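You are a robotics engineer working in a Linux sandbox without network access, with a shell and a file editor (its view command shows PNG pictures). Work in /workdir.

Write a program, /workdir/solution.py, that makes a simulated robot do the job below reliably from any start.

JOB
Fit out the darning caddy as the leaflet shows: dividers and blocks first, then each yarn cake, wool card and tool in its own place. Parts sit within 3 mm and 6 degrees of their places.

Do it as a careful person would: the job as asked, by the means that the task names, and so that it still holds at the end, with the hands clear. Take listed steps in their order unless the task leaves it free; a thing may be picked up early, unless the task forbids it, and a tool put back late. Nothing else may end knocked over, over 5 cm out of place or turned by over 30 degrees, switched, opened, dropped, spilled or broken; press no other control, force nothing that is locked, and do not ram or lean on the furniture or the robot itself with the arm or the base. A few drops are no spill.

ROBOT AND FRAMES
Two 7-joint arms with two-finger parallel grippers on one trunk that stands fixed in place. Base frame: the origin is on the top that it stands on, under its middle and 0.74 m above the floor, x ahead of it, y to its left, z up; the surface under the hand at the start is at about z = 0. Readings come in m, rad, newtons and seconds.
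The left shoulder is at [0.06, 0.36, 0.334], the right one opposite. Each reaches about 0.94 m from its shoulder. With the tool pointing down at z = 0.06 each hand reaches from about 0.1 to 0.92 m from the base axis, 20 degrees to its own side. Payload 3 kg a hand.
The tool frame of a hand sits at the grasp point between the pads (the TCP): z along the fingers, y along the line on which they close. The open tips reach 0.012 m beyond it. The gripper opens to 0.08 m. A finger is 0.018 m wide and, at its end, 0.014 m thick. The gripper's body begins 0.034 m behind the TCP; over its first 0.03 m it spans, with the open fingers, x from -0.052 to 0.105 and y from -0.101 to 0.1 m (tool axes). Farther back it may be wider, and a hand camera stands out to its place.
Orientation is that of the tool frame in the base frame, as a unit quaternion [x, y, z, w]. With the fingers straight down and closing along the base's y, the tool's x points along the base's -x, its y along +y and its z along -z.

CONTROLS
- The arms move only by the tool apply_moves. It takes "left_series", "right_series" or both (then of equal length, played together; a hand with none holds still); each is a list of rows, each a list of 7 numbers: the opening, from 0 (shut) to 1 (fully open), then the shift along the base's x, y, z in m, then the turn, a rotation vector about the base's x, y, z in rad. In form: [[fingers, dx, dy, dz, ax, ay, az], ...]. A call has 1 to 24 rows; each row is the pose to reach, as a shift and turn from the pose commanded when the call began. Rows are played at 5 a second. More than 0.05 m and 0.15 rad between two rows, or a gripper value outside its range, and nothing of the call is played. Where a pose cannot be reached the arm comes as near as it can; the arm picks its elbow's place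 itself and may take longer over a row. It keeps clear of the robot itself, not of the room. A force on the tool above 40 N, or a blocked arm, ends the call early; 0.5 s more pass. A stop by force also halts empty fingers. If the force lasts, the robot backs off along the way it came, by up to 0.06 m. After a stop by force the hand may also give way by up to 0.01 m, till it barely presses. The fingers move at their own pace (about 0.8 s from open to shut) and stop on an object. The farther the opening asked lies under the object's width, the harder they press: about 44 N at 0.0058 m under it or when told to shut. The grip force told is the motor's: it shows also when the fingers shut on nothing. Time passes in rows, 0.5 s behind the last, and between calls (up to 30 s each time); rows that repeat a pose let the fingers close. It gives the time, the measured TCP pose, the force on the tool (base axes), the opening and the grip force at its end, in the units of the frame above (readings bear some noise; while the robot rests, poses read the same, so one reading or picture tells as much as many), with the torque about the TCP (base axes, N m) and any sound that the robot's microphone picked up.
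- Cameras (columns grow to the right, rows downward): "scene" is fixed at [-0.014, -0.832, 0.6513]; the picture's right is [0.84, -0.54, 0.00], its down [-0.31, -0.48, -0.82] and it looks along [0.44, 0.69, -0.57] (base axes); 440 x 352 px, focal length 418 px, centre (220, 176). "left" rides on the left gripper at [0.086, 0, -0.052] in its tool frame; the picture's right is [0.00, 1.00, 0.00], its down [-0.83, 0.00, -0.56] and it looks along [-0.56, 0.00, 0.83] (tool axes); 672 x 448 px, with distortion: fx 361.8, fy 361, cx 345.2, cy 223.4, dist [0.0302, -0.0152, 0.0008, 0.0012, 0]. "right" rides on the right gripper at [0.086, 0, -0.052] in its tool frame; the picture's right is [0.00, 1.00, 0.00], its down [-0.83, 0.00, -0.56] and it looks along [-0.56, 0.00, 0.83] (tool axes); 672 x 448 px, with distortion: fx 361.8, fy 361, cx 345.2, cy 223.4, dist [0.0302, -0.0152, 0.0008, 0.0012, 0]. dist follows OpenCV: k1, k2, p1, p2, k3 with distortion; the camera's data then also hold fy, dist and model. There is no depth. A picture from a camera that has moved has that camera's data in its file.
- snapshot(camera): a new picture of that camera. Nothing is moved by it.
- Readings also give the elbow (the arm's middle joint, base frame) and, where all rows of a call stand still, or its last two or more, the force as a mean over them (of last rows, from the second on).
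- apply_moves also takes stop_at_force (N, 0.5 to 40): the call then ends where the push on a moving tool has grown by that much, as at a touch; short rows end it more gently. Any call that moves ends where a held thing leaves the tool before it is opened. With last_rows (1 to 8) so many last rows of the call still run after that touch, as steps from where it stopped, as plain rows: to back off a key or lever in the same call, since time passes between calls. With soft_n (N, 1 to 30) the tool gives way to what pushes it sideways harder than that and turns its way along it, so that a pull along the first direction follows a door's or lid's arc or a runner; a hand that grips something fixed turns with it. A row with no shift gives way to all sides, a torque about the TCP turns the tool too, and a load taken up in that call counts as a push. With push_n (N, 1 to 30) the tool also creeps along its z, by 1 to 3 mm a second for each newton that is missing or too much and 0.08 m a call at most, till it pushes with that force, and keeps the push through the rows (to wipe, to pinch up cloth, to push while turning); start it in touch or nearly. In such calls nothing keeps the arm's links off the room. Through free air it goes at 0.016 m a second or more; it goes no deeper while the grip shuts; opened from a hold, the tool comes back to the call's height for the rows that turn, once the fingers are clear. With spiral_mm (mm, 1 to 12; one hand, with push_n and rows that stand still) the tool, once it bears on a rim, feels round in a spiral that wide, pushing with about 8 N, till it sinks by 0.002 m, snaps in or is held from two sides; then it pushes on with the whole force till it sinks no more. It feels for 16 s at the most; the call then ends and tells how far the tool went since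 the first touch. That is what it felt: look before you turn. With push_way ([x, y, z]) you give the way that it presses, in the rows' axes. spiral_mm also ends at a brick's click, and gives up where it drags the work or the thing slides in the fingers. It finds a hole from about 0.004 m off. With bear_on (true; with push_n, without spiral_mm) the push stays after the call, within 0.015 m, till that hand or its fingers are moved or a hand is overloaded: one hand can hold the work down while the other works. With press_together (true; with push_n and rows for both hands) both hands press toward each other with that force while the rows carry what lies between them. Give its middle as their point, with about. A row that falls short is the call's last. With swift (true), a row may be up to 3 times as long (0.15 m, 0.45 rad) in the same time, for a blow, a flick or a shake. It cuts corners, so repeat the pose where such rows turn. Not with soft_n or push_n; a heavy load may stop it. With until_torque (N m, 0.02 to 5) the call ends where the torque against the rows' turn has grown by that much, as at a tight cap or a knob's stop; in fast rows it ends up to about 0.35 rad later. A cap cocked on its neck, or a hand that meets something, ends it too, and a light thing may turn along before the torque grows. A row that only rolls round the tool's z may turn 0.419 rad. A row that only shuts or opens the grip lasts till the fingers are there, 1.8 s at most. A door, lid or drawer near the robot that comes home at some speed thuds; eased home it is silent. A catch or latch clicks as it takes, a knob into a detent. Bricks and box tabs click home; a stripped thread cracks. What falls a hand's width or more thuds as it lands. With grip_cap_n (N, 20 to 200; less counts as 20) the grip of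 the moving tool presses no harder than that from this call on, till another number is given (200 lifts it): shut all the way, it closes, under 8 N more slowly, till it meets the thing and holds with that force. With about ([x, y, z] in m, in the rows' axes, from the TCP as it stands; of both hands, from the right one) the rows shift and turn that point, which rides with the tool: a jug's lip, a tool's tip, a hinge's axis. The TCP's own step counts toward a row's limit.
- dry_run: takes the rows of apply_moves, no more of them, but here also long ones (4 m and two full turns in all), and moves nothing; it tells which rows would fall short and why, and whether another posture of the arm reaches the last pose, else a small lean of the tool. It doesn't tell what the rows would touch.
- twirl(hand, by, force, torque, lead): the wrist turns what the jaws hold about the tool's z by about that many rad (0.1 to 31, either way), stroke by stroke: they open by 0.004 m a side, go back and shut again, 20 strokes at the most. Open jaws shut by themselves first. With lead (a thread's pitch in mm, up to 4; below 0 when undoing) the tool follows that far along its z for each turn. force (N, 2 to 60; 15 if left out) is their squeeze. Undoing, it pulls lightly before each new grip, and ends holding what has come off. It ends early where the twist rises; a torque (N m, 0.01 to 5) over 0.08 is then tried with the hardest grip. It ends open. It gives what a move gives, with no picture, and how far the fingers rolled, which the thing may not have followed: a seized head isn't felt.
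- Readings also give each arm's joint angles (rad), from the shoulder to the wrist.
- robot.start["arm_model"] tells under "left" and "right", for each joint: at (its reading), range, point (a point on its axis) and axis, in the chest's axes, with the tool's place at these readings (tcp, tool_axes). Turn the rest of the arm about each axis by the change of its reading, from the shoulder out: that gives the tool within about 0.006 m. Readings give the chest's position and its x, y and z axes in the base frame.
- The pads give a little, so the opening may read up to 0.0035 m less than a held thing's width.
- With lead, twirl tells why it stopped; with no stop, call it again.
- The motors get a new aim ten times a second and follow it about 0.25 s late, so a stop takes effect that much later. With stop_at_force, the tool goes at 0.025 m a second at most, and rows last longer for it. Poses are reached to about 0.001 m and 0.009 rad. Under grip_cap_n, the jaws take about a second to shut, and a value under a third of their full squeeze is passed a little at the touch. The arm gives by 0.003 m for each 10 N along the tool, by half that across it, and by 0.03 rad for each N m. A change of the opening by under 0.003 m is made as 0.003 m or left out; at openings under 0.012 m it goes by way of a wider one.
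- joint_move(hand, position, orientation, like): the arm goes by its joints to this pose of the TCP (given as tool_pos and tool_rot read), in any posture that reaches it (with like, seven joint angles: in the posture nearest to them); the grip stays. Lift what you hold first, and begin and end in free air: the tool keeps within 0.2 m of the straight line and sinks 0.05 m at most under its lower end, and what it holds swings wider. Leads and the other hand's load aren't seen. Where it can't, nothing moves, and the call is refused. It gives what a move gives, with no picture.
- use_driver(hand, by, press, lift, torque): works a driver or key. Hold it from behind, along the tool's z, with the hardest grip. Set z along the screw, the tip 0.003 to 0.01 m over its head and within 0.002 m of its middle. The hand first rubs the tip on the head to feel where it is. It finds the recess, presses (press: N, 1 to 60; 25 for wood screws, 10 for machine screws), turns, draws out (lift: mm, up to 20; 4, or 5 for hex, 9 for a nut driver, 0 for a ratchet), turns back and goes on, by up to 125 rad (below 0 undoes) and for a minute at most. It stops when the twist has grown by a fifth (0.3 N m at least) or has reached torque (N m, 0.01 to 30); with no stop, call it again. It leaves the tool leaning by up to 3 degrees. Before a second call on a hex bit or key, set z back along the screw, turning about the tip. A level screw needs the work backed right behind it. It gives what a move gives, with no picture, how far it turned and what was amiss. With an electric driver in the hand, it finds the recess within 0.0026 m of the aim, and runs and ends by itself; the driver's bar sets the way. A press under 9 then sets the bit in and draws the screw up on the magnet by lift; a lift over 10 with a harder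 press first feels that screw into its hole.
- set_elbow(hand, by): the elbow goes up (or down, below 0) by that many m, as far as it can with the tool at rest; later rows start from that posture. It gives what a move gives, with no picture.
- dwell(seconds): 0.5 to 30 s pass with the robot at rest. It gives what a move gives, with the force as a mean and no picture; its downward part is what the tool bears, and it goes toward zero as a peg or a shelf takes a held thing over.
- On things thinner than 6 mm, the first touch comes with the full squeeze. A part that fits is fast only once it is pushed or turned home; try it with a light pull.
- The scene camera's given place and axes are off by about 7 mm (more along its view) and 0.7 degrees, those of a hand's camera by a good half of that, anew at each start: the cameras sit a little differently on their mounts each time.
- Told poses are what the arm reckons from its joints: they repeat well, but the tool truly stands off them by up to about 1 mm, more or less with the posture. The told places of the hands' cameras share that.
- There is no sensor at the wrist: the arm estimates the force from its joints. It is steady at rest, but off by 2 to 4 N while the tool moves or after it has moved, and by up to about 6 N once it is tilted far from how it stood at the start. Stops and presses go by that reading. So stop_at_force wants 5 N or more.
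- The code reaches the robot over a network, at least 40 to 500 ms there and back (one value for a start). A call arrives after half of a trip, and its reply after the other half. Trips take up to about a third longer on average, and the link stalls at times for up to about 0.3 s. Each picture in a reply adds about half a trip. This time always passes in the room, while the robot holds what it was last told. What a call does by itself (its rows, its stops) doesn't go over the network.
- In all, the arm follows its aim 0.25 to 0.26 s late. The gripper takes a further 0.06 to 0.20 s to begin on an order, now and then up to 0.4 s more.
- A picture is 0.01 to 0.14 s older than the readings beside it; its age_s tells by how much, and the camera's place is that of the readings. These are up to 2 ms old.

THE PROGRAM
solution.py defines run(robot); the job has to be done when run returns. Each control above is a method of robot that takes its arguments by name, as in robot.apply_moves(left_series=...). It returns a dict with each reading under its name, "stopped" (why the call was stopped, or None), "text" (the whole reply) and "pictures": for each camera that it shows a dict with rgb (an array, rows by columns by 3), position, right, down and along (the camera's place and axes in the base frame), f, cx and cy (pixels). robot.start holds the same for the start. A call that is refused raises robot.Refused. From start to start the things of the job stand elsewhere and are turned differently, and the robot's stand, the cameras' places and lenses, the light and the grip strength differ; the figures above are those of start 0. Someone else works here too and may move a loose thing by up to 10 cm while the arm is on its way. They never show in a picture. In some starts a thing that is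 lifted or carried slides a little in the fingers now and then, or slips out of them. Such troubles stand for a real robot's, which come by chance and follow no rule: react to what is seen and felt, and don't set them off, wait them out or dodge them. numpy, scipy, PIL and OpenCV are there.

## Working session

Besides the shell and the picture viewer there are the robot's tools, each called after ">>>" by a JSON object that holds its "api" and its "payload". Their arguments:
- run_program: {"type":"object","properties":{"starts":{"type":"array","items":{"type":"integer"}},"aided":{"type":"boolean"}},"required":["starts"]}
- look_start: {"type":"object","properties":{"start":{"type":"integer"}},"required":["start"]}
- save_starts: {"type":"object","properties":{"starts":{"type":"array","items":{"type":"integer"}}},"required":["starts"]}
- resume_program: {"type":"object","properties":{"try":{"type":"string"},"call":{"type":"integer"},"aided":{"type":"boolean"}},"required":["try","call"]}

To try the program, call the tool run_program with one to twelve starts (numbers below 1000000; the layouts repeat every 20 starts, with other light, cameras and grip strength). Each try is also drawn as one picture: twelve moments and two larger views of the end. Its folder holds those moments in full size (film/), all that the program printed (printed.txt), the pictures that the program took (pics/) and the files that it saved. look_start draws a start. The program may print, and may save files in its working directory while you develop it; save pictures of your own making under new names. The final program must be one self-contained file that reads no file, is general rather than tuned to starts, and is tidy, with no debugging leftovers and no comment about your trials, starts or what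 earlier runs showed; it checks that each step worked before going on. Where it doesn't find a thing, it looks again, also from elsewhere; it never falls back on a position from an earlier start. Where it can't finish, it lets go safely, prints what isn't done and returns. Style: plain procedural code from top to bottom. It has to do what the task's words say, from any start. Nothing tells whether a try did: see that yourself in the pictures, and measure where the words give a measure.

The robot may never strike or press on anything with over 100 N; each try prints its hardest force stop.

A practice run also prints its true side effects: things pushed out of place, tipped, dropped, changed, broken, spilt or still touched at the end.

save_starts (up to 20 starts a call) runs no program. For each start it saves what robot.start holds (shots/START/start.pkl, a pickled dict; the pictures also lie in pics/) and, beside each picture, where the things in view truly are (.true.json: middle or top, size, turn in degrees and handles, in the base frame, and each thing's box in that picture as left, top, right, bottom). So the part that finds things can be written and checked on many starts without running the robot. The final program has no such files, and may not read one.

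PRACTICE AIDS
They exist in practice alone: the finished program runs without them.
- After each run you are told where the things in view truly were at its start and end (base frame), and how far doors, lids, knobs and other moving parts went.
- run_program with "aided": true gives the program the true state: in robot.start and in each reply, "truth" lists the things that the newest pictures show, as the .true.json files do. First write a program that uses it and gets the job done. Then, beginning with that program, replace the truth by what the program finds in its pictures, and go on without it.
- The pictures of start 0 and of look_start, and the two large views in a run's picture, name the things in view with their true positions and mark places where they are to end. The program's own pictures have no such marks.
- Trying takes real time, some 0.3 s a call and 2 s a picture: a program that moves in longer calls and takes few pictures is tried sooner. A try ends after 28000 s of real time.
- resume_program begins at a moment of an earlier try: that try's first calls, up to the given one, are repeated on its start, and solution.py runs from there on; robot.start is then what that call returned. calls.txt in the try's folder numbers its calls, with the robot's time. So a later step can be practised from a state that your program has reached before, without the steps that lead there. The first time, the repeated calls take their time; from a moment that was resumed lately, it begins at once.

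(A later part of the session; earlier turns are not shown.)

```bash
cd /workdir && cat src/p2_vision.py
```

```text
# ---------------------------------------------------------------- pictures

# For each colour: its hue and how far that may stray, the span of its saturation, and its least chroma.
HUES = {"wood": (31, 14, 0.18, 2, 0.05), "canvas": (43, 7, 0.15, 2, 0.05), "orange": (28, 7, 0.7, 2, 0.28),
        "yellow": (46, 6, 0.52, 2, 0.13), "gold": (39, 6, 0.66, 2, 0.2), "red": (1, 14, 0.54, 2, 0.09),
        "pink": (338, 33, 0.2, 0.64, 0.07), "purple": (283, 28, 0.35, 2, 0.07), "blue": (217, 15, 0.38, 2, 0.09),
        "teal": (179, 18, 0.42, 2, 0.05), "green": (108, 42, 0.33, 2, 0.07), "shaded pink": (345, 15, 0.3, 2, 0.04)}
RANDOM = np.random.default_rng(0)


def told_camera(picture):
    frame = pose(1000 * np.array(picture["position"]))
    axes = np.column_stack([picture["right"], picture["down"], picture["along"]])
    frame[:3, :3] = Rotation.from_matrix(axes).as_matrix()
    return frame


def make_view(side, picture):
    """A picture freed of its distortion, with its camera and the hands that may be in its way."""
    lens = np.array([[picture["f"], 0, picture["cx"]], [0, picture["fy"], picture["cy"]], [0, 0, 1]])
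    rgb = picture["rgb"].astype(np.float32)
    maps = cv2.initUndistortRectifyMap(lens, np.array(picture["dist"]), None, lens, rgb.shape[1::-1],
                                       cv2.CV_32FC1)
    rgb = cv2.remap(rgb, *maps, cv2.INTER_CUBIC, borderMode=cv2.BORDER_REPLICATE)
    told = told_camera(picture)
    own = hand_solids(told @ inverse(HANDS[side]["mount"]), HANDS[side]["opening"], 1.5, "fingers")
    others = [solid for other, hand in HANDS.items() if other != side
              for solid in hand_solids(hand["tool"], hand["opening"], 1.5)]
    return {"side": side, "rgb": cv2.GaussianBlur(np.clip(rgb, 0, 255), (0, 0), 0.7), "lens": lens,
            "told": told, "error": np.eye(4), "hands": own + others, "colours": {}}


def camera_of(view):
    return view["told"] @ HANDS[view["side"]]["fix"] @ view["error"]


def project(view, points):
    """Pixels and depths of points."""
    local = carry(inverse(camera_of(view)), points) @ view["lens"].T
    depth = np.maximum(local[..., 2], 1)
    return local[..., :2] / depth[..., None], depth


def framed(view, pixels, margin=5):
    return np.all((pixels > margin) & (pixels < np.array(view["rgb"].shape[1::-1]) - margin), axis=-1)


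def sample(image, pixels, method=cv2.INTER_LINEAR):
    return cv2.remap(image, pixels.astype(np.float32), None, method, borderMode=cv2.BORDER_REPLICATE)


def ramp(values, low, high):
    return np.clip((values - low) / (high - low), 0, 1)


def colour_map(view, colour):
    """How well each pixel agrees with a colour, from 0 to 1."""
    if colour not in view["colours"]:
        balanced = cv2.GaussianBlur(view["rgb"], (0, 0), 0.6) * HANDS[view["side"]]["gains"] / 255
        hue, saturation, value = cv2.split(cv2.cvtColor(balanced.astype(np.float32), cv2.COLOR_RGB2HSV))
        if colour == "dark":
            result = ramp(saturation * value, 0.12, 0.07) * ramp(value, 0.6, 0.45)
        elif colour == "white":
            result = (ramp(saturation + 0.35 * value, 0.64, 0.5)
                      * (0.6 * ramp(value, 0.12, 0.24) + 0.4 * ramp(value, 0.3, 0.55)))
        else:
            middle, stray, least, most, chroma = HUES[colour]
            result = (ramp(np.abs(wrapped(hue - middle)), 1.3 * stray, 0.7 * stray)
                      * ramp(saturation, least - 0.06, least + 0.06) * ramp(saturation, most + 0.06, most - 0.06)
                      * ramp(saturation * value, 0.7 * chroma, 1.2 * chroma))
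        if f"shaded {colour}" in HUES:
            result = np.maximum(result, colour_map(view, f"shaded {colour}"))
        view["colours"][colour] = np.rint(255 * result).astype(np.uint8)
    return view["colours"][colour] / np.float32(255)


# ---------------------------------------------------------------- what hides what

def solids_of(name, frame=None):
    frame = WORLD[name] if frame is None else frame
    return [(frame @ pose(middle), half, is_round) for middle, half, is_round in shape_of(name)["solids"]]


def hull_of(name):
    """The box round a thing, as a solid."""
    return WORLD[name] @ pose(shape_of(name)["middle"]), shape_of(name)["half"], False


def hand_solids(tool, opening, margin=0.0, part="all"):
    boxes = hand_boxes(opening)[-6 if part == "fingers" else 0:]
    return [(tool @ pose(corners.mean(axis=0)), np.ptp(corners, axis=0) / 2 + margin, False)
            for corners in boxes]


def crossings(eye, points, solid):
    """How far along the way from the eye to each point the solid begins and ends, from 0 to 1."""
    frame, half, is_round = solid
    start = (eye - frame[:3, 3]) @ frame[:3, :3]
    run = (points - eye) @ frame[:3, :3] + 1e-9
    first, second = (-half - start) / run, (half - start) / run
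    near, far = np.minimum(first, second).max(axis=1), np.maximum(first, second).min(axis=1)
    if is_round:
        square = np.sum(run[:, :2] ** 2, axis=1)
        closest = -(run[:, :2] @ start[:2]) / square
        chord = np.sqrt(np.maximum(closest ** 2 - (start[:2] @ start[:2] - half[0] ** 2) / square, 0))
        near, far = np.maximum(near, closest - chord), np.minimum(far, closest + chord)
    return np.maximum(near, 0), far


def in_sight(eye, points, name, hands):
    """Which points of a thing neither its own parts, nor other things, nor the hands hide."""
    clear = np.ones(len(points), bool)
    if len(points) == 0:
        return clear
    distance = length(points - eye)
    axis = unit(points.mean(axis=0) - eye)
    cone = np.arccos(np.clip(unit(points - eye) @ axis, -1, 1).min())
    solids = [(solid, other == name) for other in WORLD for solid in solids_of(other)]
    for solid, own in solids + [(solid, False) for solid in hands]:
        toward, size = solid[0][:3, 3] - eye, length(solid[1])
        if np.radians(angle_between(toward, axis)) - np.arcsin(min(1, size / length(toward))) < cone:
            near, far = crossings(eye, points, solid)
            blocked = (np.minimum(far, 1) - near) * distance > (0.2 if own else 1.0)
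            clear &= ~(blocked & ((far < 1 - 0.5 / distance) | (not own)))
    return clear


# ---------------------------------------------------------------- fitting shapes to edges

def seen_edges(view, name):
    """The edge samples of a thing that a view should show, or None."""
    frame, edges = WORLD[name], shape_of(name)["edges"]
    eye = camera_of(view)[:3, 3]
    sight = carry(inverse(frame), eye) - edges[:, :3]
    facing = np.einsum("nij,nj->ni", edges[:, 6:12].reshape(-1, 2, 3), unit(sight))
    widths = np.where(facing > 0, edges[:, 12:14] * facing * view["lens"][0, 0] / length(sight)[:, None], 99)
    widths = widths.min(axis=1)
    outline = (facing[:, 0] > 0) != (facing[:, 1] > 0)
    crease = (facing > 0).all(axis=1) & (edges[:, 14] == 0) & (widths > 2.5)
    points = carry(frame, edges[:, :3])
    pixels, depth = project(view, points)
    steep = np.abs(np.sum(unit(sight) * edges[:, 3:6], axis=1)) < 0.97
    keep = np.flatnonzero((outline | crease) & steep & framed(view, pixels) & (depth > 40))
    keep = keep[in_sight(eye, points[keep], name, view["hands"])]
    if len(keep) < 4:
        return None
    edges, points, pixels, depth = edges[keep], points[keep], pixels[keep], depth[keep]
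    along = unit(project(view, points + 0.1 * edges[:, 3:6] @ frame[:3, :3].T)[0] - pixels)
    across = along[:, ::-1] * (-1, 1)
    lens = view["lens"] @ camera_of(view)[:3, :3].T
    pull = (across @ lens[:2] - np.sum(across * pixels, axis=1)[:, None] * lens[2]) / depth[:, None]
    outward = (edges[:, 6:9] + edges[:, 9:12]) @ frame[:3, :3].T
    sign = np.where(np.sum(pull * outward, axis=1) < 0, -1, 1)[:, None]
    blurred = outline[keep] & (edges[:, 14] == 0) & (widths[keep] > 0.6) & (widths[keep] < 2.5)
    return {"points": points, "pixels": pixels, "along": along, "across": sign * across, "pull": sign * pull,
            "outline": outline[keep], "weight": np.where(blurred, 0.3, 1.0)}


def edge_profiles(view, name, seen, reach):
    """Offsets across the edges in pixels, the contrast there, and how well the colours fit an edge."""
    offsets = np.arange(-reach - 2, reach + 2.25, 0.5)
    line = seen["pixels"][:, None] + offsets[:, None] * seen["across"][:, None]
    rgb = np.mean([sample(view["rgb"], line + shift * seen["along"][:, None], cv2.INTER_CUBIC)
                   for shift in (-1.2, 0, 1.2)], axis=0)
    contrast = length(rgb[:, 5:-3] - rgb[:, 3:-5])
    agrees = sample(colour_map(view, COLOUR[name]), line)
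    inside, outside = agrees[:, :-8], agrees[:, 8:]
    if COLOUR[name] == "wood":
        fits = 0.3 + 0.7 * np.where(seen["outline"][:, None], inside, np.maximum(inside, outside))
    else:
        fits = np.where(seen["outline"][:, None], 0.15 + 0.85 * ramp(inside - outside, 0, 0.6),
                        0.5 * np.minimum(inside, outside))
    return offsets[4:-4], contrast, fits


def edge_evidence(contrast, fits):
    """High only on the crests of the contrast."""
    crest = contrast / (ndimage.maximum_filter1d(contrast, 7, axis=1) + 0.5)
    return fits * crest ** 2 * contrast ** 2 / (contrast ** 2 + 25)


def edge_offsets(view, name, seen, reach):
    """Where the picture shows each edge, and how far that can be trusted."""
    offsets, contrast, fits = edge_profiles(view, name, seen, reach)
    before, at, after = contrast[:, :-2], contrast[:, 1:-1], contrast[:, 2:]
    merit = ((at >= before) & (at > after)) * np.sqrt(at) * fits[:, 1:-1]
    best = np.arange(len(at)), np.argmax(merit * np.exp(-1.4 * (offsets[1:-1] / reach) ** 2), axis=1)
    shift = 0.25 * (before - after)[best] / np.minimum((before - 2 * at + after)[best], -1e-6)
    trust = (merit[best] > 0) * ramp(at[best], 2.5, 14) * fits[:, 1:-1][best] * seen["weight"]
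    return offsets[1:-1][best[1]] + np.clip(shift, -0.3, 0.3), trust


def leverage(seen, frame):
    """How many pixels each edge moves for each mm and degree that it moves in a frame."""
    moment = np.cross(seen["points"] - frame[:3, 3], seen["pull"]) * np.pi / 180
    return np.hstack([seen["pull"] @ frame[:3, :3], moment @ frame[:3, :3]])


def carrier_of(part):
    """The caddy, block or stand in which a part sits, if any."""
    if part in PLACED:
        return SEAT[part][0]
    if part in WORLD and not holder_of(part) and WORLD[part][2, 2] > 0.97:
        return next((home for home in homes_of(part) if distances(WORLD[part][None, :3, 3], solids_of(home)) < 0), None)
    return None


def with_riders(name):
    """A thing and all that sits in it."""
    carries = name not in SEAT or "block" in name
    return [name] + [rider for part in SEAT if carries and carrier_of(part) == name for rider in with_riders(part)]


def frame_of(name):
    """The frame in which a thing's play is given: the tool's if it is held, else level at its middle."""
    if holder_of(name):
        return HANDS[holder_of(name)]["tool"]
    return pose(middle_of(name)) @ spun(bearing(WORLD[name][:3, 0]))


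def nudge(name, frame, change):
    motion = frame @ pose(change[:3], change[3:]) @ inverse(frame)
    for rider in with_riders(name):
        WORLD[rider] = motion @ WORLD[rider]


def rough_fit(views, name, play):
    """Breed poses within the play from those that match best, and keep the very best."""
    frame, total, play = frame_of(name), np.zeros(6), np.array(play, float)
    for share in (1, 0.3):
        tables = []
        for view, rider in itertools.product(views, with_riders(name)):
            seen = seen_edges(view, rider)
            if seen:
                seen = {key: value[::1 + len(value) // 200] for key, value in seen.items()}
                levers = leverage(seen, frame)
                spread = np.sqrt(np.mean(np.sum((levers * play * share) ** 2, axis=1)))
                reach = int(np.clip(3.5 * spread, 4, 70))
                evidence = edge_evidence(*edge_profiles(view, rider, seen, reach)[1:]) * seen["weight"][:, None]
                evidence = ndimage.gaussian_filter1d(evidence, max(1, spread / 3), axis=1)
                evidence[:, [0, -1]] = 0
                tables.append((levers, reach, evidence))
        if not tables:
            return
        best = np.zeros((1, 6))
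        for _ in range(9):
            jumps = RANDOM.normal(size=(250, 6)) * (RANDOM.random((250, 6)) < 0.45)
            jumps *= play * share * RANDOM.choice((0.15, 0.4, 1, 1.5), (250, 1))
            trials = np.vstack([best, RANDOM.choice(best, 250) + jumps])
            merit = sum(evidence[np.arange(len(evidence)),
                                 np.clip(2 * (trials @ levers.T + reach) + 0.5, 0, 4 * reach).astype(int)].sum(axis=1)
                        for levers, reach, evidence in tables)
            merit = merit * np.exp(-0.02 * np.sum(((total + trials) / play) ** 2, axis=1))
            best = trials[np.argsort(-merit)[:15]]
        nudge(name, frame, best[0])
        total += best[0]


def fit(views, plays, exact=("left", "right"), reaches=(4, 3, 2, 2), calibrate=False):
    """Fit the poses of things, each within its play, and the small errors of the views together.

    The views of the sides named as exact stay as they are. Calibrating also fits the cameras' mounts.
    """
    views_play = (0.4, 0.4, 0.4, 0.07, 0.07, 0.07) if calibrate else (1, 1, 1, 0.15, 0.15, 0.15)
    sigmas = {**plays, **{index: views_play for index, view in enumerate(views) if view["side"] not in exact},
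              **{view["side"]: (4, 4, 4, 0.5, 0.5, 0.5) for view in views if calibrate}}
    columns = {key: slice(6 * index, 6 * index + 6) for index, key in enumerate(sigmas)}
    stiffness = 6 / np.concatenate(list(sigmas.values())) ** 2
    frames = {name: frame_of(name) for name in plays}
    names = dict.fromkeys(rider for name in plays for rider in with_riders(name))
    total = np.zeros(len(stiffness))
    for key in columns.keys() - plays.keys():
        error = HANDS[key]["fix"] if key in HANDS else views[key]["error"]
        total[columns[key]] = *error[:3, 3], *turn_of(error)
    riders = {name: with_riders(name) for name in plays}
    for reach in reaches:
        rows, offsets, trusts = [np.zeros((0, len(total)))], [[]], [[]]
        for (index, view), name in itertools.product(enumerate(views), names):
            seen = seen_edges(view, name)
            if seen:
                row = np.zeros((len(seen["points"]), len(total)))
                for key in columns.keys() & {index, view["side"]}:
                    row[:, columns[key]] = -leverage(seen, camera_of(view))
                for key in plays:
                    if name in riders[key]:
                        row[:, columns[key]] = leverage(seen, frames[key])
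                offset, trust = edge_offsets(view, name, seen, reach)
                rows, offsets, trusts = rows + [row], offsets + [offset], trusts + [trust]
        rows, offsets, trusts = np.vstack(rows), np.concatenate(offsets), np.concatenate(trusts)
        change = np.zeros(len(total))
        for tolerance in np.geomspace(reach / 2, max(0.45, reach / 7), 6):
            weighted = rows.T * (trusts / (1 + ((offsets - rows @ change) / tolerance) ** 2))
            change = np.linalg.solve(weighted @ rows + np.diag(stiffness), weighted @ offsets - stiffness * total)
        total += change
        for key, span in columns.items():
            step = pose(*change[span].reshape(2, 3))
            if key in plays:
                nudge(key, frames[key], change[span])
            elif key in HANDS:
                HANDS[key]["fix"] = HANDS[key]["fix"] @ step
            else:
                views[key]["error"] = views[key]["error"] @ step


def blame_view(view, name, known):
    """Put down to the view how a thing seems to have moved, and go back to what was known of the world."""
    camera = camera_of(view)
    view["error"] = view["error"] @ inverse(camera) @ known[name] @ inverse(WORLD[name]) @ camera
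    WORLD.update(known)


def seen_skin(view, name):
    """The pixels at which a view should show the surface of a thing."""
    skin = shape_of(name)["skin"]
    skin = skin[::1 + len(skin) // 500]
    eye, points = camera_of(view)[:3, 3], carry(WORLD[name], skin[:, :3])
    pixels, depth = project(view, points)
    facing = np.sum(unit(eye - points) * (skin[:, 3:] @ WORLD[name][:3, :3].T), axis=1) > 0.3
    keep = np.flatnonzero(facing & framed(view, pixels) & (depth > 40))
    return pixels[keep[in_sight(eye, points[keep], name, view["hands"])]]


def balance_colours(views, side):
    """Take out a camera's colour cast, going by the paper of the leaflet."""
    views = [view for view in views if view["side"] == side]
    colours = np.vstack([np.zeros((0, 3))] + [sample(view["rgb"], pixels[None])[0] for view in views
                                              for pixels in [seen_skin(view, "leaflet")] if len(pixels)])
    colours = colours[(colours.max(axis=1) < 250) & (colours.min(axis=1) > 0.65 * colours.max(axis=1) + 10)]
    if len(colours) > 15:
        HANDS[side]["gains"] = 1 / np.median(colours / colours.mean(axis=1, keepdims=True), axis=0)
    for view in views:
        view["colours"].clear()


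def support(views, name):
    """How well the views bear out a thing in its pose, from 0 to 1."""
    edges, skin = [np.zeros(8)], [np.zeros(2)]
    for view in views:
        seen, pixels = seen_edges(view, name), seen_skin(view, name)
        if seen and len(pixels):
            evidence = edge_evidence(*edge_profiles(view, name, seen, 3)[1:])[:, 4:9].max(axis=1)
            edges.append(evidence if COLOUR[name] == "wood" else evidence[seen["outline"]])
            skin.append(sample(colour_map(view, COLOUR[name]), pixels[None])[0])
    return np.concatenate(edges).mean() * min(1, 1.3 * np.concatenate(skin).mean())


# ---------------------------------------------------------------- searching

CELL = 3.0      # mm for each pixel of the maps that are searched
SURE = 0.25     # the support from which a thing counts as seen


def edge_field(view):
    """Edge strength with twice the edge's direction in the base frame as its phase, and where it counts."""
    if "field" not in view:
        slope = cv2.Sobel(view["rgb"], -1, 1, 0, scale=0.125) + 1j * cv2.Sobel(view["rgb"], -1, 0, 1, scale=0.125)
        field = np.sum(slope ** 2, axis=2)
        camera = camera_of(view)
        field = np.conj(field) * np.exp(2j * np.radians(bearing(camera[:3, 0]))) / (np.abs(field) + 60)
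        free = np.ones(field.shape, np.float32)
        for frame, half, _ in view["hands"]:
            pixels, depth = project(view, carry(frame, half * lattice(*[(-1, 1)] * 3)))
            if depth.min() > 10:
                cv2.fillConvexPoly(free, cv2.convexHull(pixels.astype(np.int32)), 0)
        field = cv2.GaussianBlur(np.dstack([field.real, field.imag]).astype(np.float32), (0, 0), 2)
        view["field"] = np.dstack([field * free[..., None], free])
    return view["field"]


def level_map(views, colour, corner, size, height):
    """Edges and colour that the views show, on average, in a level plane."""
    total = np.zeros((*size, 4), np.float32)
    plane = np.array([[0, CELL, corner[0]], [CELL, 0, corner[1]], [0, 0, height], [0, 0, 1]])
    for view in views:
        field = edge_field(view)
        image = np.dstack([field, colour_map(view, colour) * field[..., 2]])
        total += cv2.warpPerspective(image, view["lens"] @ inverse(camera_of(view))[:3] @ plane,
                                     tuple(size[::-1]), flags=cv2.INTER_LINEAR | cv2.WARP_INVERSE_MAP)
    total /= np.maximum(total[..., 2:3], 1)
    return [np.ascontiguousarray(total[..., index]) for index in (0, 1, 3)]


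def likely_poses(views, name, rests, middle, span, count):
    """The poses near a point in which a thing, resting in one of the given ways, matches best."""
    shape = shape_of(name)
    rim = int(length(shape["half"]) / CELL) + 4
    inner = (2 * np.asarray(span) / CELL).astype(int) + 1
    corner, levels = np.asarray(middle)[:2] - span, {}

    def window(point):
        level = round(point[2] / 4)
        if level not in levels:
            levels[level] = level_map(views, COLOUR[name], corner - rim * CELL, inner + 2 * rim, 4 * level)
        x, y = np.rint(point[:2] / CELL).astype(int) + rim
        return [image[x:x + inner[0], y:y + inner[1]] for image in levels[level]]

    best, chosen = np.full(inner, -1.0), np.zeros(inner, int)
    for index, rest in enumerate(rests):
        edges, skin = shape["edges"], shape["skin"]
        rises = edges[:, 6:12].reshape(-1, 2, 3) @ rest[2, :3]
        edges = edges[(rises.max(axis=1) > 0.05) & ((rises.min(axis=1) < 0.05) | (edges[:, 14] == 0))
                      & (carry(rest, edges[:, :3])[:, 2] < 130)]
        skin = skin[(skin[:, 3:] @ rest[2, :3] > -0.1) & (carry(rest, skin[:, :3])[:, 2] < 130)]
        edges, skin = (rows[RANDOM.permutation(len(rows))[:most]] for rows, most in ((edges, 140), (skin, 50)))
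        lines, fill = np.zeros(inner, np.float32), np.zeros(inner, np.float32)
        for point, along in zip(carry(rest, edges[:, :3]), edges[:, 3:6] @ rest[:3, :3].T):
            real, imaginary, _ = window(point)
            lines -= np.float32(along[0] ** 2 - along[1] ** 2) * real + np.float32(2 * along[0] * along[1]) * imaginary
        for point in carry(rest, skin[:, :3]):
            fill += window(point)[2]
        merit = (lines / max(len(edges), 1) + 0.03) * fill / len(skin)
        if COLOUR[name] != "wood":
            radius = length(carry(rest, shape["cloud"])[:, :2]).max() + 2 * CELL
            ring = [window(carry(rest, shape["middle"]) + radius * heading(angle))[2] for angle in range(0, 360, 30)]
            merit += 0.3 * (fill / len(skin) - np.mean(ring, axis=0))
        chosen[merit > best] = index
        best = np.maximum(best, merit)
    peaks = np.argwhere((best == ndimage.maximum_filter(best, 7)) & (best > max(0.02, 0.3 * best.max())))
    peaks = peaks[np.argsort(-best[tuple(peaks.T)])]
    poses = (pose((*(corner + CELL * peak), 0)) @ rests[chosen[tuple(peak)]] for peak in peaks)
    return list(itertools.islice((frame for frame in poses if plausible(name, frame)), count))


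def plausible(name, frame):
    """The core of a thing lies in no other thing, but for its foot in a slot or hole. A tool cannot stand free."""
    shape, props = shape_of(name), []
    if homes_of(name) and frame[2, 2] > 0.9:
        props = [prop for prop in (*homes_of(name), SEAT[name][0]) if prop in WORLD and prop != "caddy"]
        solids = [solid for prop in props for solid in solids_of(prop)]
        if KIND[name] in ROUND and distances(frame[None, :3, 3], solids)[0] > 3:
            return False
        asides = [carry(inverse(WORLD[home]), frame[:3, 3]) for home in homes_of(name) if home != "rack"]
        if any(5 < abs(x) < 30 and abs(y) < 96 and z < 20 for x, y, z in asides):
            return False
    core = np.maximum(shape["half"] - 6, 0)
    points = carry(frame, np.clip(shape["cloud"][::5], shape["middle"] - core, shape["middle"] + core))
    rooms = [solids_of(other) if name in SEAT else [hull_of(other)]
             for other in WORLD if other not in (name, "board", *props)]
    return name == "board" or not any(np.mean(distances(points, solids) < 0) > 0.2 for solids in rooms)


def distances(points, solids):
    """From each point to the nearest of the solids; below 0 inside."""
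    result = np.full(points.shape[:-1], 1e3)
    for frame, half, is_round in solids:
        local = np.abs((points - frame[:3, 3]) @ frame[:3, :3])
        if is_round:
            local[..., 0], local[..., 1] = length(local[..., :2]), 0
        beyond = local - half
        result = np.minimum(result, length(np.maximum(beyond, 0)) + np.minimum(beyond.max(axis=-1), 0))
    return result


def resting(name, tilts, floors, yaws=None):
    """The poses over the origin in which a thing lies on a floor, tipped by one of the tilts."""
    shape, rests = shape_of(name), []
    for tilt, floor in itertools.product(tilts, floors):
        tipped = pose(turn=tilt) @ pose(-shape["middle"])
        tipped = raised(tipped, floor - carry(tipped, shape["cloud"])[:, 2].min())
        step = np.clip(300 / length(carry(tipped, shape["cloud"])[:, :2]).max(), 3, 15)
        if KIND[name] in ROUND and not any(tilt):
            turns = [0]
        else:
            turns = np.arange(0, 360, step) if any(tilt) else np.arange(-90, 90, step)
        rests += [spun(yaw) @ tipped for yaw in (turns if yaws is None else yaws)]
    return rests


def edge_keys(view, names):
    """The edge samples that a view should show of things, each as its pixel and its direction."""
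    keys = [np.zeros((0, 4))]
    for seen in filter(None, (seen_edges(view, name) for name in names)):
        x, y = seen["along"].T
        keys.append(np.column_stack([seen["pixels"], 6 * (x * x - y * y), 12 * x * y]))
    return np.vstack(keys)


def novelty(views, name, claims):
    """1 for a thing with edges of its own, 0 for one that borrows those which other things have claimed."""
    own = [claim.query(edge_keys(view, [name]))[0] > 3.5 for view, claim in zip(views, claims)]
    return ramp(np.mean(np.concatenate([[True], *own])), 0.4, 0.75)


def refine(views, name, play):
    rough_fit(views, name, play)
    fit(views, {name: play})
    return support(views, name)


def polish(views, name, play):
    """Refine a pose again and again while its support grows; gives that support."""
    score, gain = support(views, name) * plausible(name, WORLD[name]), 1
    while gain > 0.015:
        known = dict(WORLD)
        gain = refine(views, name, play) * plausible(name, WORLD[name]) - score
        if gain < 0:
            WORLD.update(known)
        score += max(gain, 0)
    return score


def best_of(views, name, frames, play, claims=()):
    """Refine each of the poses, polish the few best, and keep the very best; gives its support."""
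    for method, count in ((refine, 3), (polish, 1)):
        results = []
        for frame in frames:
            WORLD[name] = frame
            score = method(views, name, play) * plausible(name, WORLD[name]) * novelty(views, name, claims)
            results.append((score, WORLD[name]))
        results.sort(key=lambda result: -result[0])
        frames = [frame for score, frame in results[:count] if score >= 0.7 * results[0][0]]
    score, WORLD[name] = results[0]
    return score


def locate(views, name, families, middle, span, play, least):
    """Search round a point for a thing that rests in one of the families of poses.

    Gives its support; if that is under the least asked for, it gives 0 and the world model stays as it was.
    """
    before = {rider: WORLD.pop(rider) for rider in with_riders(name) if rider in WORLD}
    placed, PLACED[:] = PLACED[:], [part for part in PLACED if part not in before]
    count = 3 if name in SEAT else 8
    frames = [frame for rests in families for frame in likely_poses(views, name, rests, middle, span, count)]
    frames += [before[name]] if name in before and name in SEAT else []
    rivals = [other for other in WORLD if other not in homes_of(name)
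              and (COLOUR[other] == COLOUR[name] or other in ("board", "basket", "leaflet"))]
    claims = [spatial.KDTree(edge_keys(view, rivals)) for view in views]
    score = best_of(views, name, frames, play, claims) if frames else 0
    if score and KIND[name] in ("drilled block", "cake"):
        turns = [turned(WORLD[name], yaw * UP, middle_of(name)) for yaw in (0, 90, 180, 270)]
        score = best_of(views, name, turns, np.multiply(play, 0.6), claims)
    found, PLACED[:] = WORLD.pop(name, None), placed
    WORLD.update(before)
    if score < least:
        return 0
    if name == "caddy" and name in before and found[:3, 0] @ before[name][:3, 0] < 0:
        found = found @ spun(180)
    WORLD.update({rider: found @ inverse(before[name]) @ frame for rider, frame in before.items()})
    WORLD[name] = found
    return score
```

```bash
cd /workdir && cat src/p3_motion.py
```

```text
# ---------------------------------------------------------------- driving the arms

SHOULDERS = {"left": np.array([60.0, 360, 334]), "right": np.array([60.0, -360, 334])}
OUTWARD = {"left": 1, "right": -1}
OTHER = {"left": "right", "right": "left"}
FULL_OPENING = 80.0
WRIST_ROOM = 65.0
PARKED_JOINTS = [-0.4, -0.5, -0.35, 2.5, -0.2, 1.1, -0.3]
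DOWN = pose(turn=(0, 180, 0))


def tool_pose(point, yaw, pitch=0):
    """Fingers down; at yaw 0 the camera is on the robot's side, and a pitch makes it look more steeply."""
    return pose(point) @ spun(yaw) @ pose(turn=(0, pitch, 0)) @ DOWN


def note(reply):
    """Take over the readings of a reply; what a hand holds moves with it."""
    for side, hand in HANDS.items():
        hand["tool"] = pose(1000 * np.array(reply[f"{side}_tool_pos"]))
        hand["tool"][:3, :3] = Rotation.from_quat(reply[f"{side}_tool_rot"]).as_matrix()
        hand["opening"] = 1000 * reply[f"{side}_opening"]
        hand["force"] = np.array(reply[f"{side}_force"])
        hand["joints"] = reply[f"{side}_joint angles"]
        hand["elbow"] = 1000 * np.array(reply[f"{side}_elbow"])
        if hand["holds"]:
            WORLD[hand["holds"]] = hand["tool"] @ hand["grasp"]
    return reply


def check_loads():
    for hand in HANDS.values():
        if hand["holds"] and hand["opening"] < 0.4 * hand["width"]:
            name, hand["holds"] = hand["holds"], None
            raise RuntimeError(f"the {name} slipped out of the fingers")


def rows_for(side, poses):
    """Poses as rows of a call. Each turn carries on from the one before, also past half a circle."""
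    aim, fingers = HANDS[side]["aim"], HANDS[side]["fingers"] / FULL_OPENING
    rows, last = [], np.zeros(3)
    for frame in poses:
        turn = turn_of(frame @ inverse(aim))
        last = min(turn, turn - 360 * unit(turn), key=lambda option: length(option - last))
        rows.append([float(value) for value in (fingers, *(frame[:3, 3] - aim[:3, 3]) / 1000, *np.radians(last))])
    return rows


def play(robot, side, poses, **options):
    """Lead a hand through poses; tells whether it got through, without a touch and within its reach."""
    hand, through = HANDS[side], True
    for first in range(0, len(poses), 22):
        batch = poses[first:first + 22]
        reply = note(robot.apply_moves(**{f"{side}_series": rows_for(side, batch)}, **options))
        through = not reply["stopped"] and "out of reach" not in reply["text"]
        hand["aim"] = batch[-1] if through else hand["tool"]
        check_loads()
        if reply["stopped"] and "stop_at_force" not in options:
            rest(robot)
            raise RuntimeError(f"the {side} hand was stopped: {reply['stopped']}")
        if not through:
            break
    return through


def straight(start, goal, step):
    """The poses on the straight way to a goal, so many mm apart."""
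    shift, turn = goal[:3, 3] - start[:3, 3], turn_of(goal @ inverse(start))
    count = int(max(length(shift) / step, length(turn) / min(7, step))) + 1
    return [pose(share * shift) @ turned(start, share * turn, start[:3, 3])
            for share in np.arange(1, count + 1) / count]


def glide(robot, side, goal, step, **options):
    return play(robot, side, straight(HANDS[side]["aim"], goal, step), **options)


def rest(robot, seconds=1.0):
    note(robot.dwell(seconds=seconds))
    check_loads()


def set_fingers(robot, side, opening, **options):
    HANDS[side]["fingers"] = float(np.clip(opening, 0, FULL_OPENING))
    play(robot, side, [HANDS[side]["aim"]] * 2, **options)


def shift_hand(robot, side, motion):
    """Make a small, exact move. The joints stick, so the hand hops up and comes down to its new aim."""
    aim = motion @ HANDS[side]["aim"]
    play(robot, side, [pose(share * np.array([1.5, 1.5, 5])) @ turned(aim, share * UP, aim[:3, 3])
                       for share in (1, 1, 0.6, 0.3, 0.1, 0)])
    rest(robot, 0.6)


def take_view(robot, side):
    """A new view. A camera that has stayed where it was keeps the error that has been found for it."""
    view, last = make_view(side, robot.snapshot(camera=side)["pictures"][side]), HANDS[side].get("view")
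    if last and np.allclose(view["told"], last["told"], rtol=0, atol=(0.003, 0.003, 0.003, 0.5)):
        view["error"] = last["error"]
    HANDS[side]["view"] = view
    return view


# ---------------------------------------------------------------- keeping clear

def polar(side, tool):
    """A tool pose as the shoulder has it: reach, direction, height, twist of the wrist, and two leans."""
    offset, upright = tool[:3, 3] - SHOULDERS[side], tool @ inverse(DOWN)
    quaternion = Rotation.from_matrix(upright[:3, :3]).as_quat()
    yaw = 2 * np.degrees(np.arctan2(quaternion[2], quaternion[3]))
    twist = wrapped(yaw - bearing(offset) + 45 * OUTWARD[side])
    return np.array([length(offset[:2]), bearing(offset), tool[2, 3], twist, *turn_of(spun(-yaw) @ upright)[:2]])


def from_polar(side, values):
    reach, direction, height, twist, *lean = values
    point = SHOULDERS[side] * (1, 1, 0) + reach * heading(direction) + height * UP
    return pose(point) @ spun(twist + direction - 45 * OUTWARD[side]) @ pose(turn=(*lean, 0)) @ DOWN


def wrist_of(side, tool):
    """The wrist lies behind the hand and off its axis, on the side that faces the shoulder's foot."""
    flange = tool[:3, 3] - 207 * tool[:3, 2]
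    back = (SHOULDERS[side] - flange) * (1, 1, 0)
    return flange + 88 * unit(back - (back @ tool[:3, 2]) * tool[:3, 2])


def strain(side, tool):
    """0 for a pose that comes easily to an arm, 1 for one at the end of its range."""
    arm = wrist_of(side, tool) - SHOULDERS[side]
    bend = angle_between(tool[:3, 2], unit(arm) - 0.6 * UP)
    return max(0, (290 - length(arm[:2])) / 90, (length(arm) - 640) / 65,
               (abs(polar(side, tool)[3]) - 110) / 45, (bend - 95) / 30)


def reachable(robot, side, poses):
    """Ask the robot whether the arm can follow these poses."""
    picks = np.unique(np.linspace(0, len(poses) - 1, 24).round().astype(int))
    reply = robot.dry_run(**{f"{side}_series": rows_for(side, [poses[index] for index in picks])})
    return f"{side} hand would fall short" not in reply


def world_cloud(without=()):
    """Points on all things, and on the sides of the prop under the leaflet."""
    clouds = [carry(frame, shape_of(name)["cloud"]) for name, frame in WORLD.items() if name not in ("board", *without)]
    if "leaflet" in WORLD:
        rims = carry(WORLD["leaflet"], lattice(range(0, 323, 8), (-210, 210), [0]))
        clouds += [rims * (1, 1, share) for share in np.linspace(0, 1, 25)]
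    return np.vstack([np.zeros((0, 3))] + clouds)


def wall():
    """How far ahead the arms may go: the leaflet's top edge stands at the wall."""
    return carry(WORLD["leaflet"], (323, 0, 0))[0] if "leaflet" in WORLD else 715.0


def floor_under(points):
    if "board" not in WORLD:
        return np.full(points.shape[:-1], BOARD_TOP)
    local = carry(inverse(WORLD["board"]), points)[..., :2]
    return BOARD_TOP * np.all(np.abs(local) < SHAPES["board"]["half"][:2] + 3, axis=-1)


def hand_corners(tool, opening):
    return carry(tool, np.array(hand_boxes(opening))[:, lattice(*[(0, 1)] * 3).astype(int), (0, 1, 2)])


def hand_gap(tool, opening, cloud, most=20):
    """The least distance from a hand to the table, the wall and a cloud of points, up to a limit."""
    corners = hand_corners(tool, opening)
    gap = min(most, np.min(corners[..., 2] - floor_under(corners)), wall() - corners[..., 0].max())
    spans = np.stack([corners.min(axis=1) - most, corners.max(axis=1) + most], axis=1)
    cloud = cloud[within(cloud, [(spans.min(axis=(0, 1)), spans.max(axis=(0, 1)))])]
    for (low, high), span in zip(hand_boxes(opening), spans):
        near = carry(inverse(tool), cloud[within(cloud, [span])])
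        beyond = np.maximum(low - near, near - high)
        gap = np.min(length(np.maximum(beyond, 0)) + np.minimum(beyond.max(axis=1), 0), initial=gap)
    return gap


def wrist_balls(side, tool):
    """Centres of balls that cover the wrist joint and the forearm's end."""
    wrist = wrist_of(side, tool)
    return wrist + np.outer((-75, 0, 75), unit(np.cross(tool[:3, 2], wrist - tool[:3, 3])))


def wrist_is_clear(side, tool, cloud):
    balls = wrist_balls(side, tool)
    near = cloud[within(cloud, [(balls.min(axis=0) - WRIST_ROOM, balls.max(axis=0) + WRIST_ROOM)])]
    gaps = [*length(near[:, None] - balls).ravel(), *(balls[:, 2] - BOARD_TOP), *(wall() - balls[:, 0])]
    return min(gaps) > WRIST_ROOM


def is_free(side, tool, cloud):
    return hand_gap(tool, FULL_OPENING, cloud) > 15 and wrist_is_clear(side, tool, cloud)


def part_gap(name, frame):
    """The least distance from a part in this pose to anything else."""
    points = shape_of(name)["cloud"]
    points = carry(frame, points[::1 + len(points) // 500])
    solids = [solid for other in WORLD if other != name for solid in solids_of(other)
              if length(solid[0][:2, 3] - frame[:2, 3]) < length(solid[1]) + 130]
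    return min(distances(points, solids).min(), points[:, 2].min())


def arm_balls(side, tool, elbow=None):
    """Centres of balls, 45 mm in radius, that cover a hand and its forearm."""
    wrist = wrist_of(side, tool)
    elbow = (wrist + SHOULDERS[side]) / 2 + 220 * UP if elbow is None else elbow
    hand = [(0, y, z) for y in (-70, -25, 25, 70) for z in (-75, -15 - abs(y) / 2)]
    hand += [(70, 0, -60), *[(x, y, z) for x in (-20, 20) for y in (-20, 20) for z in (-130, -185, -240)]]
    forearm = np.linspace(wrist, elbow, 8)[:, None] + 22 * lattice((-1, 1), (-1, 1), (0,))
    return np.vstack([carry(tool, hand), forearm.reshape(-1, 3)])


def arms_gap(side, tool):
    other = HANDS[OTHER[side]]
    return length(arm_balls(side, tool)[:, None] - arm_balls(OTHER[side], other["tool"], other["elbow"])).min() - 90


def route(side, goal):
    """The lowest way that keeps hand and load clear of things: up, round the shoulder, and down."""
    hand = HANDS[side]
    start, cloud = hand["aim"], world_cloud([hand["holds"]])
    first, last = polar(side, start), polar(side, goal)
    change = np.abs(last - first)
    count = int(max(length(np.array([change[0], change[2], np.radians(change[1]) * max(first[0], last[0])])) / 35,
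                    (change[1] + change[3] + length(change[4:])) / 7)) + 1
    opening = max(hand["opening"], hand["fingers"])

    def clear(tool):
        back = pose((-20, 0, 0)) if foremost(tool) > wall() - 20 else np.eye(4)
        return (hand_gap(back @ tool, opening, cloud) > 14 and wrist_is_clear(side, back @ tool, cloud)
                and not (hand["holds"] and part_gap(hand["holds"], tool @ hand["grasp"]) < 18))

    def foremost(tool):
        return max(hand_corners(tool, opening)[..., 0].max(), wrist_balls(side, tool)[:, 0].max() + WRIST_ROOM)

    values = np.linspace(first, last, count + 1)
    for row in values[1:-1]:
        while foremost(from_polar(side, row)) > wall() - 15:
            row[0] -= 5
    hanging = carry(hand["grasp"], shape_of(hand["holds"])["cloud"])[:, 2].max() if hand["holds"] else 12
    height = max(min(first[2], last[2]), 320 * ("leaflet" not in WORLD), (100 + hanging) * (count > 2))
    for index in range(count + 1):
        while height < 440 and not clear(raised(from_polar(side, values[index]), max(0, height - values[index, 2]))):
            height += 8
    values[:, 2] = np.maximum(values[:, 2], height)
    across = [from_polar(side, row) for row in values]
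    return [*straight(start, across[0], 25), *[step for pair in zip(across, across[1:]) for step in straight(*pair, 45)],
            *straight(across[-1], goal, 25)]


def parking(side):
    return tool_pose((340, 640 * OUTWARD[side], 350), 20 * OUTWARD[side])


def is_wound(side):
    """Whether the first and third joints have turned far against each other, which cuts down the arm's reach."""
    return not -2 < HANDS[side]["joints"][0] - HANDS[side]["joints"][2] < 2.6


def park(robot, side):
    """Take a hand out of the way, and unwind its arm there."""
    goal = parking(side)
    if not play(robot, side, route(side, goal)):
        raise RuntimeError(f"the {side} hand cannot get out of the way")
    if abs(HANDS[side]["joints"][0] - PARKED_JOINTS[0]) > 0.4:
        note(robot.joint_move(hand=side, position=(goal[:3, 3] / 1000).tolist(), like=PARKED_JOINTS,
                              orientation=Rotation.from_matrix(goal[:3, :3]).as_quat().tolist()))
        check_loads()


def is_crowded(side, way):
    return min(arms_gap(side, tool) for tool in way) < min(25, arms_gap(side, way[0]) - 3)


def park_both(robot):
    for side in sorted(HANDS, key=lambda side: is_crowded(side, route(side, parking(side)))):
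        park(robot, side)


def make_way(robot, side, way):
    """Park the other hand if it stands too near to the way that a hand is to take."""
    other = OTHER[side]
    if is_crowded(side, way):
        if is_crowded(other, route(other, parking(other))):
            park_both(robot)
        else:
            park(robot, other)


def travel(robot, side, goal):
    """Bring a hand to a pose in free air."""
    make_way(robot, side, route(side, goal))
    if not play(robot, side, route(side, goal)):
        park_both(robot)
        if not play(robot, side, route(side, goal)):
            raise RuntimeError(f"the {side} hand cannot get to where it is needed")


def viewpoints(side, point, distance, pitches):
    """Tool poses from which a hand's camera has a point in the free part of its picture."""
    for yaw, pitch in itertools.product(range(0, 360, 15), pitches):
        tool = tool_pose((0, 0, 0), yaw, pitch)
        camera = tool @ HANDS[side]["mount"]
        yield pose(point - carry(camera, (0, -0.08 * distance, distance))) @ tool


def look_from(robot, side, tool):
    travel(robot, side, tool)
    rest(robot)
    return take_view(robot, side)
```

```bash
cd /workdir && cat src/p4_survey.py
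```

```text
# ---------------------------------------------------------------- finding the things

# How far a pose may be off: along x, y, z and about them.
LEVEL_PLAY = (3, 3, 0.5, 0.15, 0.15, 2)
STANDING_PLAY = (2, 2, 0.5, 1.5, 1.5, 3)
LOOSE_PLAY = (3, 3, 4, 8, 8, 8)
UNCALIBRATED_PLAY = (3, 3, 6, 0.6, 0.6, 1.5)

# Where the left camera takes overviews; the right one takes them opposite.
IN_A_ROW = ((375, 430), (375, 220), (375, 0))
STAGGERED = ((410, 500), (320, 290), (460, 150), (330, 30))

TABLE = ((450, 0), (300, 640))      # the middle of the area that is searched, and how far it spans from there
UPRIGHT = (0, 0, 0)
STAND_FLOOR = 13.0
LEDGES = (6, 25, 45, 63)      # about the heights of the board, the stands, the caddy's rim and what is in the caddy
# The support that leaves no doubt about a part.
CERTAIN = {"cake": 0.6, "mushroom": 0.66, "card": 0.6, "tool": 0.45, "needle case": 0.5,
           **dict.fromkeys(("long divider", "short divider", "slotted block", "drilled block"), 0.72)}


def tilt_of(name):
    return angle_between(WORLD[name][:3, 2], UP)


def is_lying(frame):
    return frame[2, 2] < 0.65


def fallen_tilts(name):
    if KIND[name] in ROUND:
        return [(0, 102 if KIND[name] == "mushroom" else 90, 0)]
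    if KIND[name] in FLAT:
        return [(90, 0, 0), (0, 90, 0)][:1 + (KIND[name] == "card")]
    return [(90, 0, 0), (0, 90, 0), (180, 0, 0)]


def ground(views, name):
    """Set a loose part level on the floor if it nearly is so. A lying cake is taken to have tipped off the board."""
    frame, middle, score = WORLD[name], middle_of(name), support(views, name)
    axes = [UP] if KIND[name] in ROUND else [*np.eye(3), *-np.eye(3)]
    top = frame[:3, :3] @ max(axes, key=lambda axis: frame[2, :3] @ axis)
    level = turned(frame, np.degrees(np.cross(top, UP)), middle)
    gap = carry(level, shape_of(name)["cloud"])[:, 2].min() - floor_under(middle)
    if angle_between(top, UP) < 7 and abs(gap) < 5:
        WORLD[name] = raised(level, -gap)
        if refine(views, name, (2, 2, 0.2, 0.2, 0.2, 3)) < score - 0.15:
            WORLD[name] = frame
    elif KIND[name] == "cake" and is_lying(frame) and "board" in WORLD:
        outward = (carry(inverse(WORLD["board"]), middle) / SHAPES["board"]["half"])[:2] ** 5
        if frame[:2, 2] @ outward < 0:
            WORLD[name] = turned(frame, 180 * frame[:3, 0], middle)


def find(views, name, middle=TABLE[0], span=TABLE[1], fallen=False, least=SURE):
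    """Search the views for a thing round a point, and give its support. A fallen part may lie in any way."""
    kind = KIND[name]
    if kind in ("board", "basket", "leaflet"):
        tilt = (0, -55, 0) if kind == "leaflet" else UPRIGHT
        rests = resting(name, [tilt], [0], range(-12, 13, 2))
        return locate(views, name, [rests], middle, span, (4, 4, 0.3, 0.1, 0.1, 1.5), least)
    if name not in SEAT:
        return locate(views, name, [resting(name, [UPRIGHT], [BOARD_TOP])], middle, span, LEVEL_PLAY, least)
    if kind in IN_STANDS and not fallen:
        return locate(views, name, [resting(name, [UPRIGHT], [STAND_FLOOR])], middle, span, STANDING_PLAY, least)
    tilts = [UPRIGHT] + [(0, 20, 0), *fallen_tilts(name)] * (kind in ROUND)
    if fallen:
        leans = [np.multiply(tilt, share) for tilt in fallen_tilts(name)[:1 + (kind == "card")] for share in (0.25, 0.6)]
        tilts = [UPRIGHT, *fallen_tilts(name), *leans]
    families = [resting(name, [tilt], [floor]) for tilt in tilts for floor in LEDGES[:4 if fallen else 1]]
    if fallen and SEAT[name][0] in ("caddy", *PLACED):
        families.append([pose(-place_of(name)[:3, 3] * (1, 1, 0)) @ place_of(name)])
    score = locate(views, name, families, middle, span, LOOSE_PLAY, least)
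    if score and not carrier_of(name):
        ground(views, name)
    return score


def find_caddy(views):
    """Search the views of each camera by themselves, for the two do not agree before they are calibrated."""
    best = 0
    for side in HANDS:
        best = locate([view for view in views if view["side"] == side], "caddy",
                      [resting("caddy", [UPRIGHT], [BOARD_TOP])], *TABLE, UNCALIBRATED_PLAY, max(best, 0.66)) or best
    return best


def overviews(robot, places):
    """Views from high up: each empty hand takes them on its own side."""
    tool = tool_pose((0, 0, 0), 0, 25)
    return [look_from(robot, side, pose((x, y * OUTWARD[side], 440) - (tool @ hand["mount"])[:3, 3]) @ tool)
            for side, hand in HANDS.items() if not hand["holds"] for x, y in places]


def look_at(robot, side, point, distance, pitch, yaw):
    """A view of a point, from as near the wished yaw as the arm can have it."""
    tools = [tool for tool in viewpoints(side, point, distance, (pitch, pitch + 20)) if strain(side, tool) < 0.9]
    cloud = world_cloud()
    for tool in sorted(tools, key=lambda tool: length(turn_of(tool @ inverse(tool_pose(point, yaw, pitch)))))[:8]:
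        if is_free(side, tool, cloud) and reachable(robot, side, route(side, tool)):
            return [look_from(robot, side, tool)]
    return []


def calibrate(views):
    """Find the caddy in each view of one camera by itself, and from that how the camera truly sits on its hand."""
    yaw = bearing(WORLD["caddy"][:3, 0])
    WORLD["caddy"] = pose((*WORLD["caddy"][:2, 3], BOARD_TOP), yaw * UP)
    known, scores = dict(WORLD), []
    rests = resting("caddy", [UPRIGHT], [BOARD_TOP], yaw + np.arange(-2, 3))
    for view in views:
        locate([view], "caddy", [rests], middle_of("caddy"), (30, 30), UNCALIBRATED_PLAY, SURE)
        scores.append(refine([view], "caddy", (3, 3, 4, 0.5, 0.5, 1)) * (len(seen_skin(view, "caddy")) > 60))
        blame_view(view, "caddy", known)
    trusted = [view for view, score in zip(views, scores) if score > 0.7 * max(scores)]
    fit(trusted, {"caddy": (20, 20, 0.3, 0.1, 0.1, 5)}, exact=(), calibrate=True)
    for view in views:
        view["error"] = np.eye(4)
        view.pop("field", None)
    fit(views, {"caddy": (5, 5, 0.3, 0.1, 0.1, 2)}, exact=(), calibrate=True)


def face_label(views):
    """Turn the caddy's pose so that its x points away from the side that bears the label."""
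    paper = []
    for end in (-1, 1):
        points = carry(WORLD["caddy"], lattice([72.1 * end], range(-25, 26, 5), range(14, 27, 4)))
        shares = [0]
        for view in views:
            eye, pixels = camera_of(view)[:3, 3], project(view, points)[0]
            if end * unit(eye - points[0]) @ WORLD["caddy"][:3, 0] > 0.25 and framed(view, pixels).all():
                colours = sample(view["rgb"], pixels[None])[0] * HANDS[view["side"]]["gains"]
                shares.append(np.median(colours.min(axis=1) / (colours.max(axis=1) + 1)))
        paper.append(max(shares))
    if paper[1] > paper[0] + 0.15 and paper[0] > 0:
        WORLD["caddy"] = WORLD["caddy"] @ spun(180)


def survey(robot):
    """Look the table over, calibrate both cameras on the caddy, and find all things."""
    park_both(robot)
    wide = overviews(robot, IN_A_ROW)
    if not find_caddy(wide):
        wide += overviews(robot, STAGGERED)
        if not find_caddy(wide):
            raise RuntimeError("the caddy is not to be seen")
    find(wide, "leaflet", (680, 0), (200, 450))
    near = [view for side in ("right", "left") for yaw, pitch in ((0, 30), (0, 0), (80, 10), (160, 10))
            for view in look_at(robot, side, middle_of("caddy"), 270, pitch, -yaw * OUTWARD[side])]
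    places = []
    for side in HANDS:
        calibrate([view for view in wide + near if view["side"] == side])
        places.append(WORLD["caddy"][:3, 3].copy())
    WORLD["caddy"] = pose((places[0] - places[1]) / 2) @ WORLD["caddy"]
    fit(wide + near, {"caddy": (0.3, 0.3, 0.3, 0.05, 0.05, 0.1)}, exact=())
    if find(wide, "leaflet", (680, 0), (200, 450)):
        for side in HANDS:
            balance_colours(wide + near, side)
    face_label(near)
    for name in ("board", "card stand", "tool stand"):
        find(wide, name)
    find(wide, "basket", (400, 650), (200, 200))
    for name in ("slotted block", "drilled block", "rack"):
        find(wide + near, name)
    for name in SEAT:
        if name not in WORLD:
            look_for(robot, wide, name, STAGGERED)


def look_closely(robot, point):
    """Views of a point from several sides, by the nearer hand that is free."""
    side = min(HANDS, key=lambda side: (bool(HANDS[side]["holds"]), -OUTWARD[side] * point[1]))
    return [view for yaw in (0, 80, 160) for view in look_at(robot, side, point, 250, 10, -yaw * OUTWARD[side])]


def face_wool(views, name):
    """Turn a card's pose so that the wool is wound nearer to its top than to its foot."""
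    evidence = 0
    for view in views:
        low, middle, high = (sample(view["rgb"], project(view, carry(WORLD[name], points))[0][None])[0].mean(axis=0)
                             for z in (19, 31, 43) for points in [lattice(range(-15, 16, 5), [0], [z])])
        evidence += length(middle - low) - length(middle - high)
    if evidence < 0:
        WORLD[name] = turned(WORLD[name], 180 * WORLD[name][:3, 1], middle_of(name))


def confirm(robot, name):
    """Find a loose part afresh from close by, and forget it if it is not there."""
    views, least = look_closely(robot, middle_of(name)), 0.7 * CERTAIN[KIND[name]]
    if len(views) > 1 and not find(views, name, middle_of(name), (50, 50), fallen=True, least=least):
        del WORLD[name]
    elif KIND[name] == "card" and not carrier_of(name):
        face_wool(views, name)
    return name in WORLD


def look_for(robot, views, name, more_places, wary=False):
    """Find a part in the views at hand, else by closer looks at its stands, else by more overviews."""
    certain = CERTAIN[KIND[name]]
    least = max(SURE, 0.6 * certain)
    near_home = (middle_of("rack"), (60, 60)) if homes_of(name) == ["rack"] else ()
    score = find(views, name, *near_home)
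    if score < certain:
        score = find(views, name, fallen=True, least=max(score, least)) or score
    for home in homes_of(name):
        if score < certain:
            closer = look_closely(robot, middle_of(home) + 30 * UP)
            score = find(closer, name, middle_of(home), (110, 110), least=max(score, SURE)) or score
    if score < certain:
        score = find(views + overviews(robot, more_places), name, fallen=True, least=max(score, least)) or score
    if score and (wary or tilt_of(name) > 7 or score < certain):
        confirm(robot, name)
    return name in WORLD


def in_view(views, name):
    """Whether the views show enough of a thing to tell if it is there."""
    return any(seen and len(seen["points"]) > 25 and len(seen_skin(view, name)) > 25
               for view in views for seen in [seen_edges(view, name)])


def track(views, name, play):
    """Measure the caddy or a stand afresh, and search round it if it matches badly; gives its support."""
    score, known = polish(views, name, play), dict(WORLD)
    if score < 0.75 and find(views, name, middle_of(name), (125, 125)):
        elsewhere = polish(views, name, play)
        if elsewhere > max(score + 0.08, 0.6):
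            return elsewhere
        WORLD.update(known)
    return score


def follow_changes(views, names):
    """Look for those of the loose things that the views do not show where they were."""
    for name in names:
        if name in WORLD and name not in PLACED and not holder_of(name) and in_view(views, name):
            known = dict(WORLD)
            gone = support(views, name) < SURE and refine(views, name, STANDING_PLAY) < SURE
            WORLD.update(known)
            if gone:
                find(views, name, middle_of(name), (125, 125), least=1.8 * SURE)


def look_again(robot, name):
    """After a surprise: look the table over, and find the part that is being worked on afresh."""
    views = overviews(robot, STAGGERED)
    if not holder_of(name):
        WORLD.pop(name, None)
    for holder in ("caddy", *STANDS):
        if holder in WORLD:
            track(views, holder, LEVEL_PLAY)
        else:
            find(views, holder)
    follow_changes(views, SEAT)
    return name in WORLD or look_for(robot, views, name, IN_A_ROW, wary=True)
```

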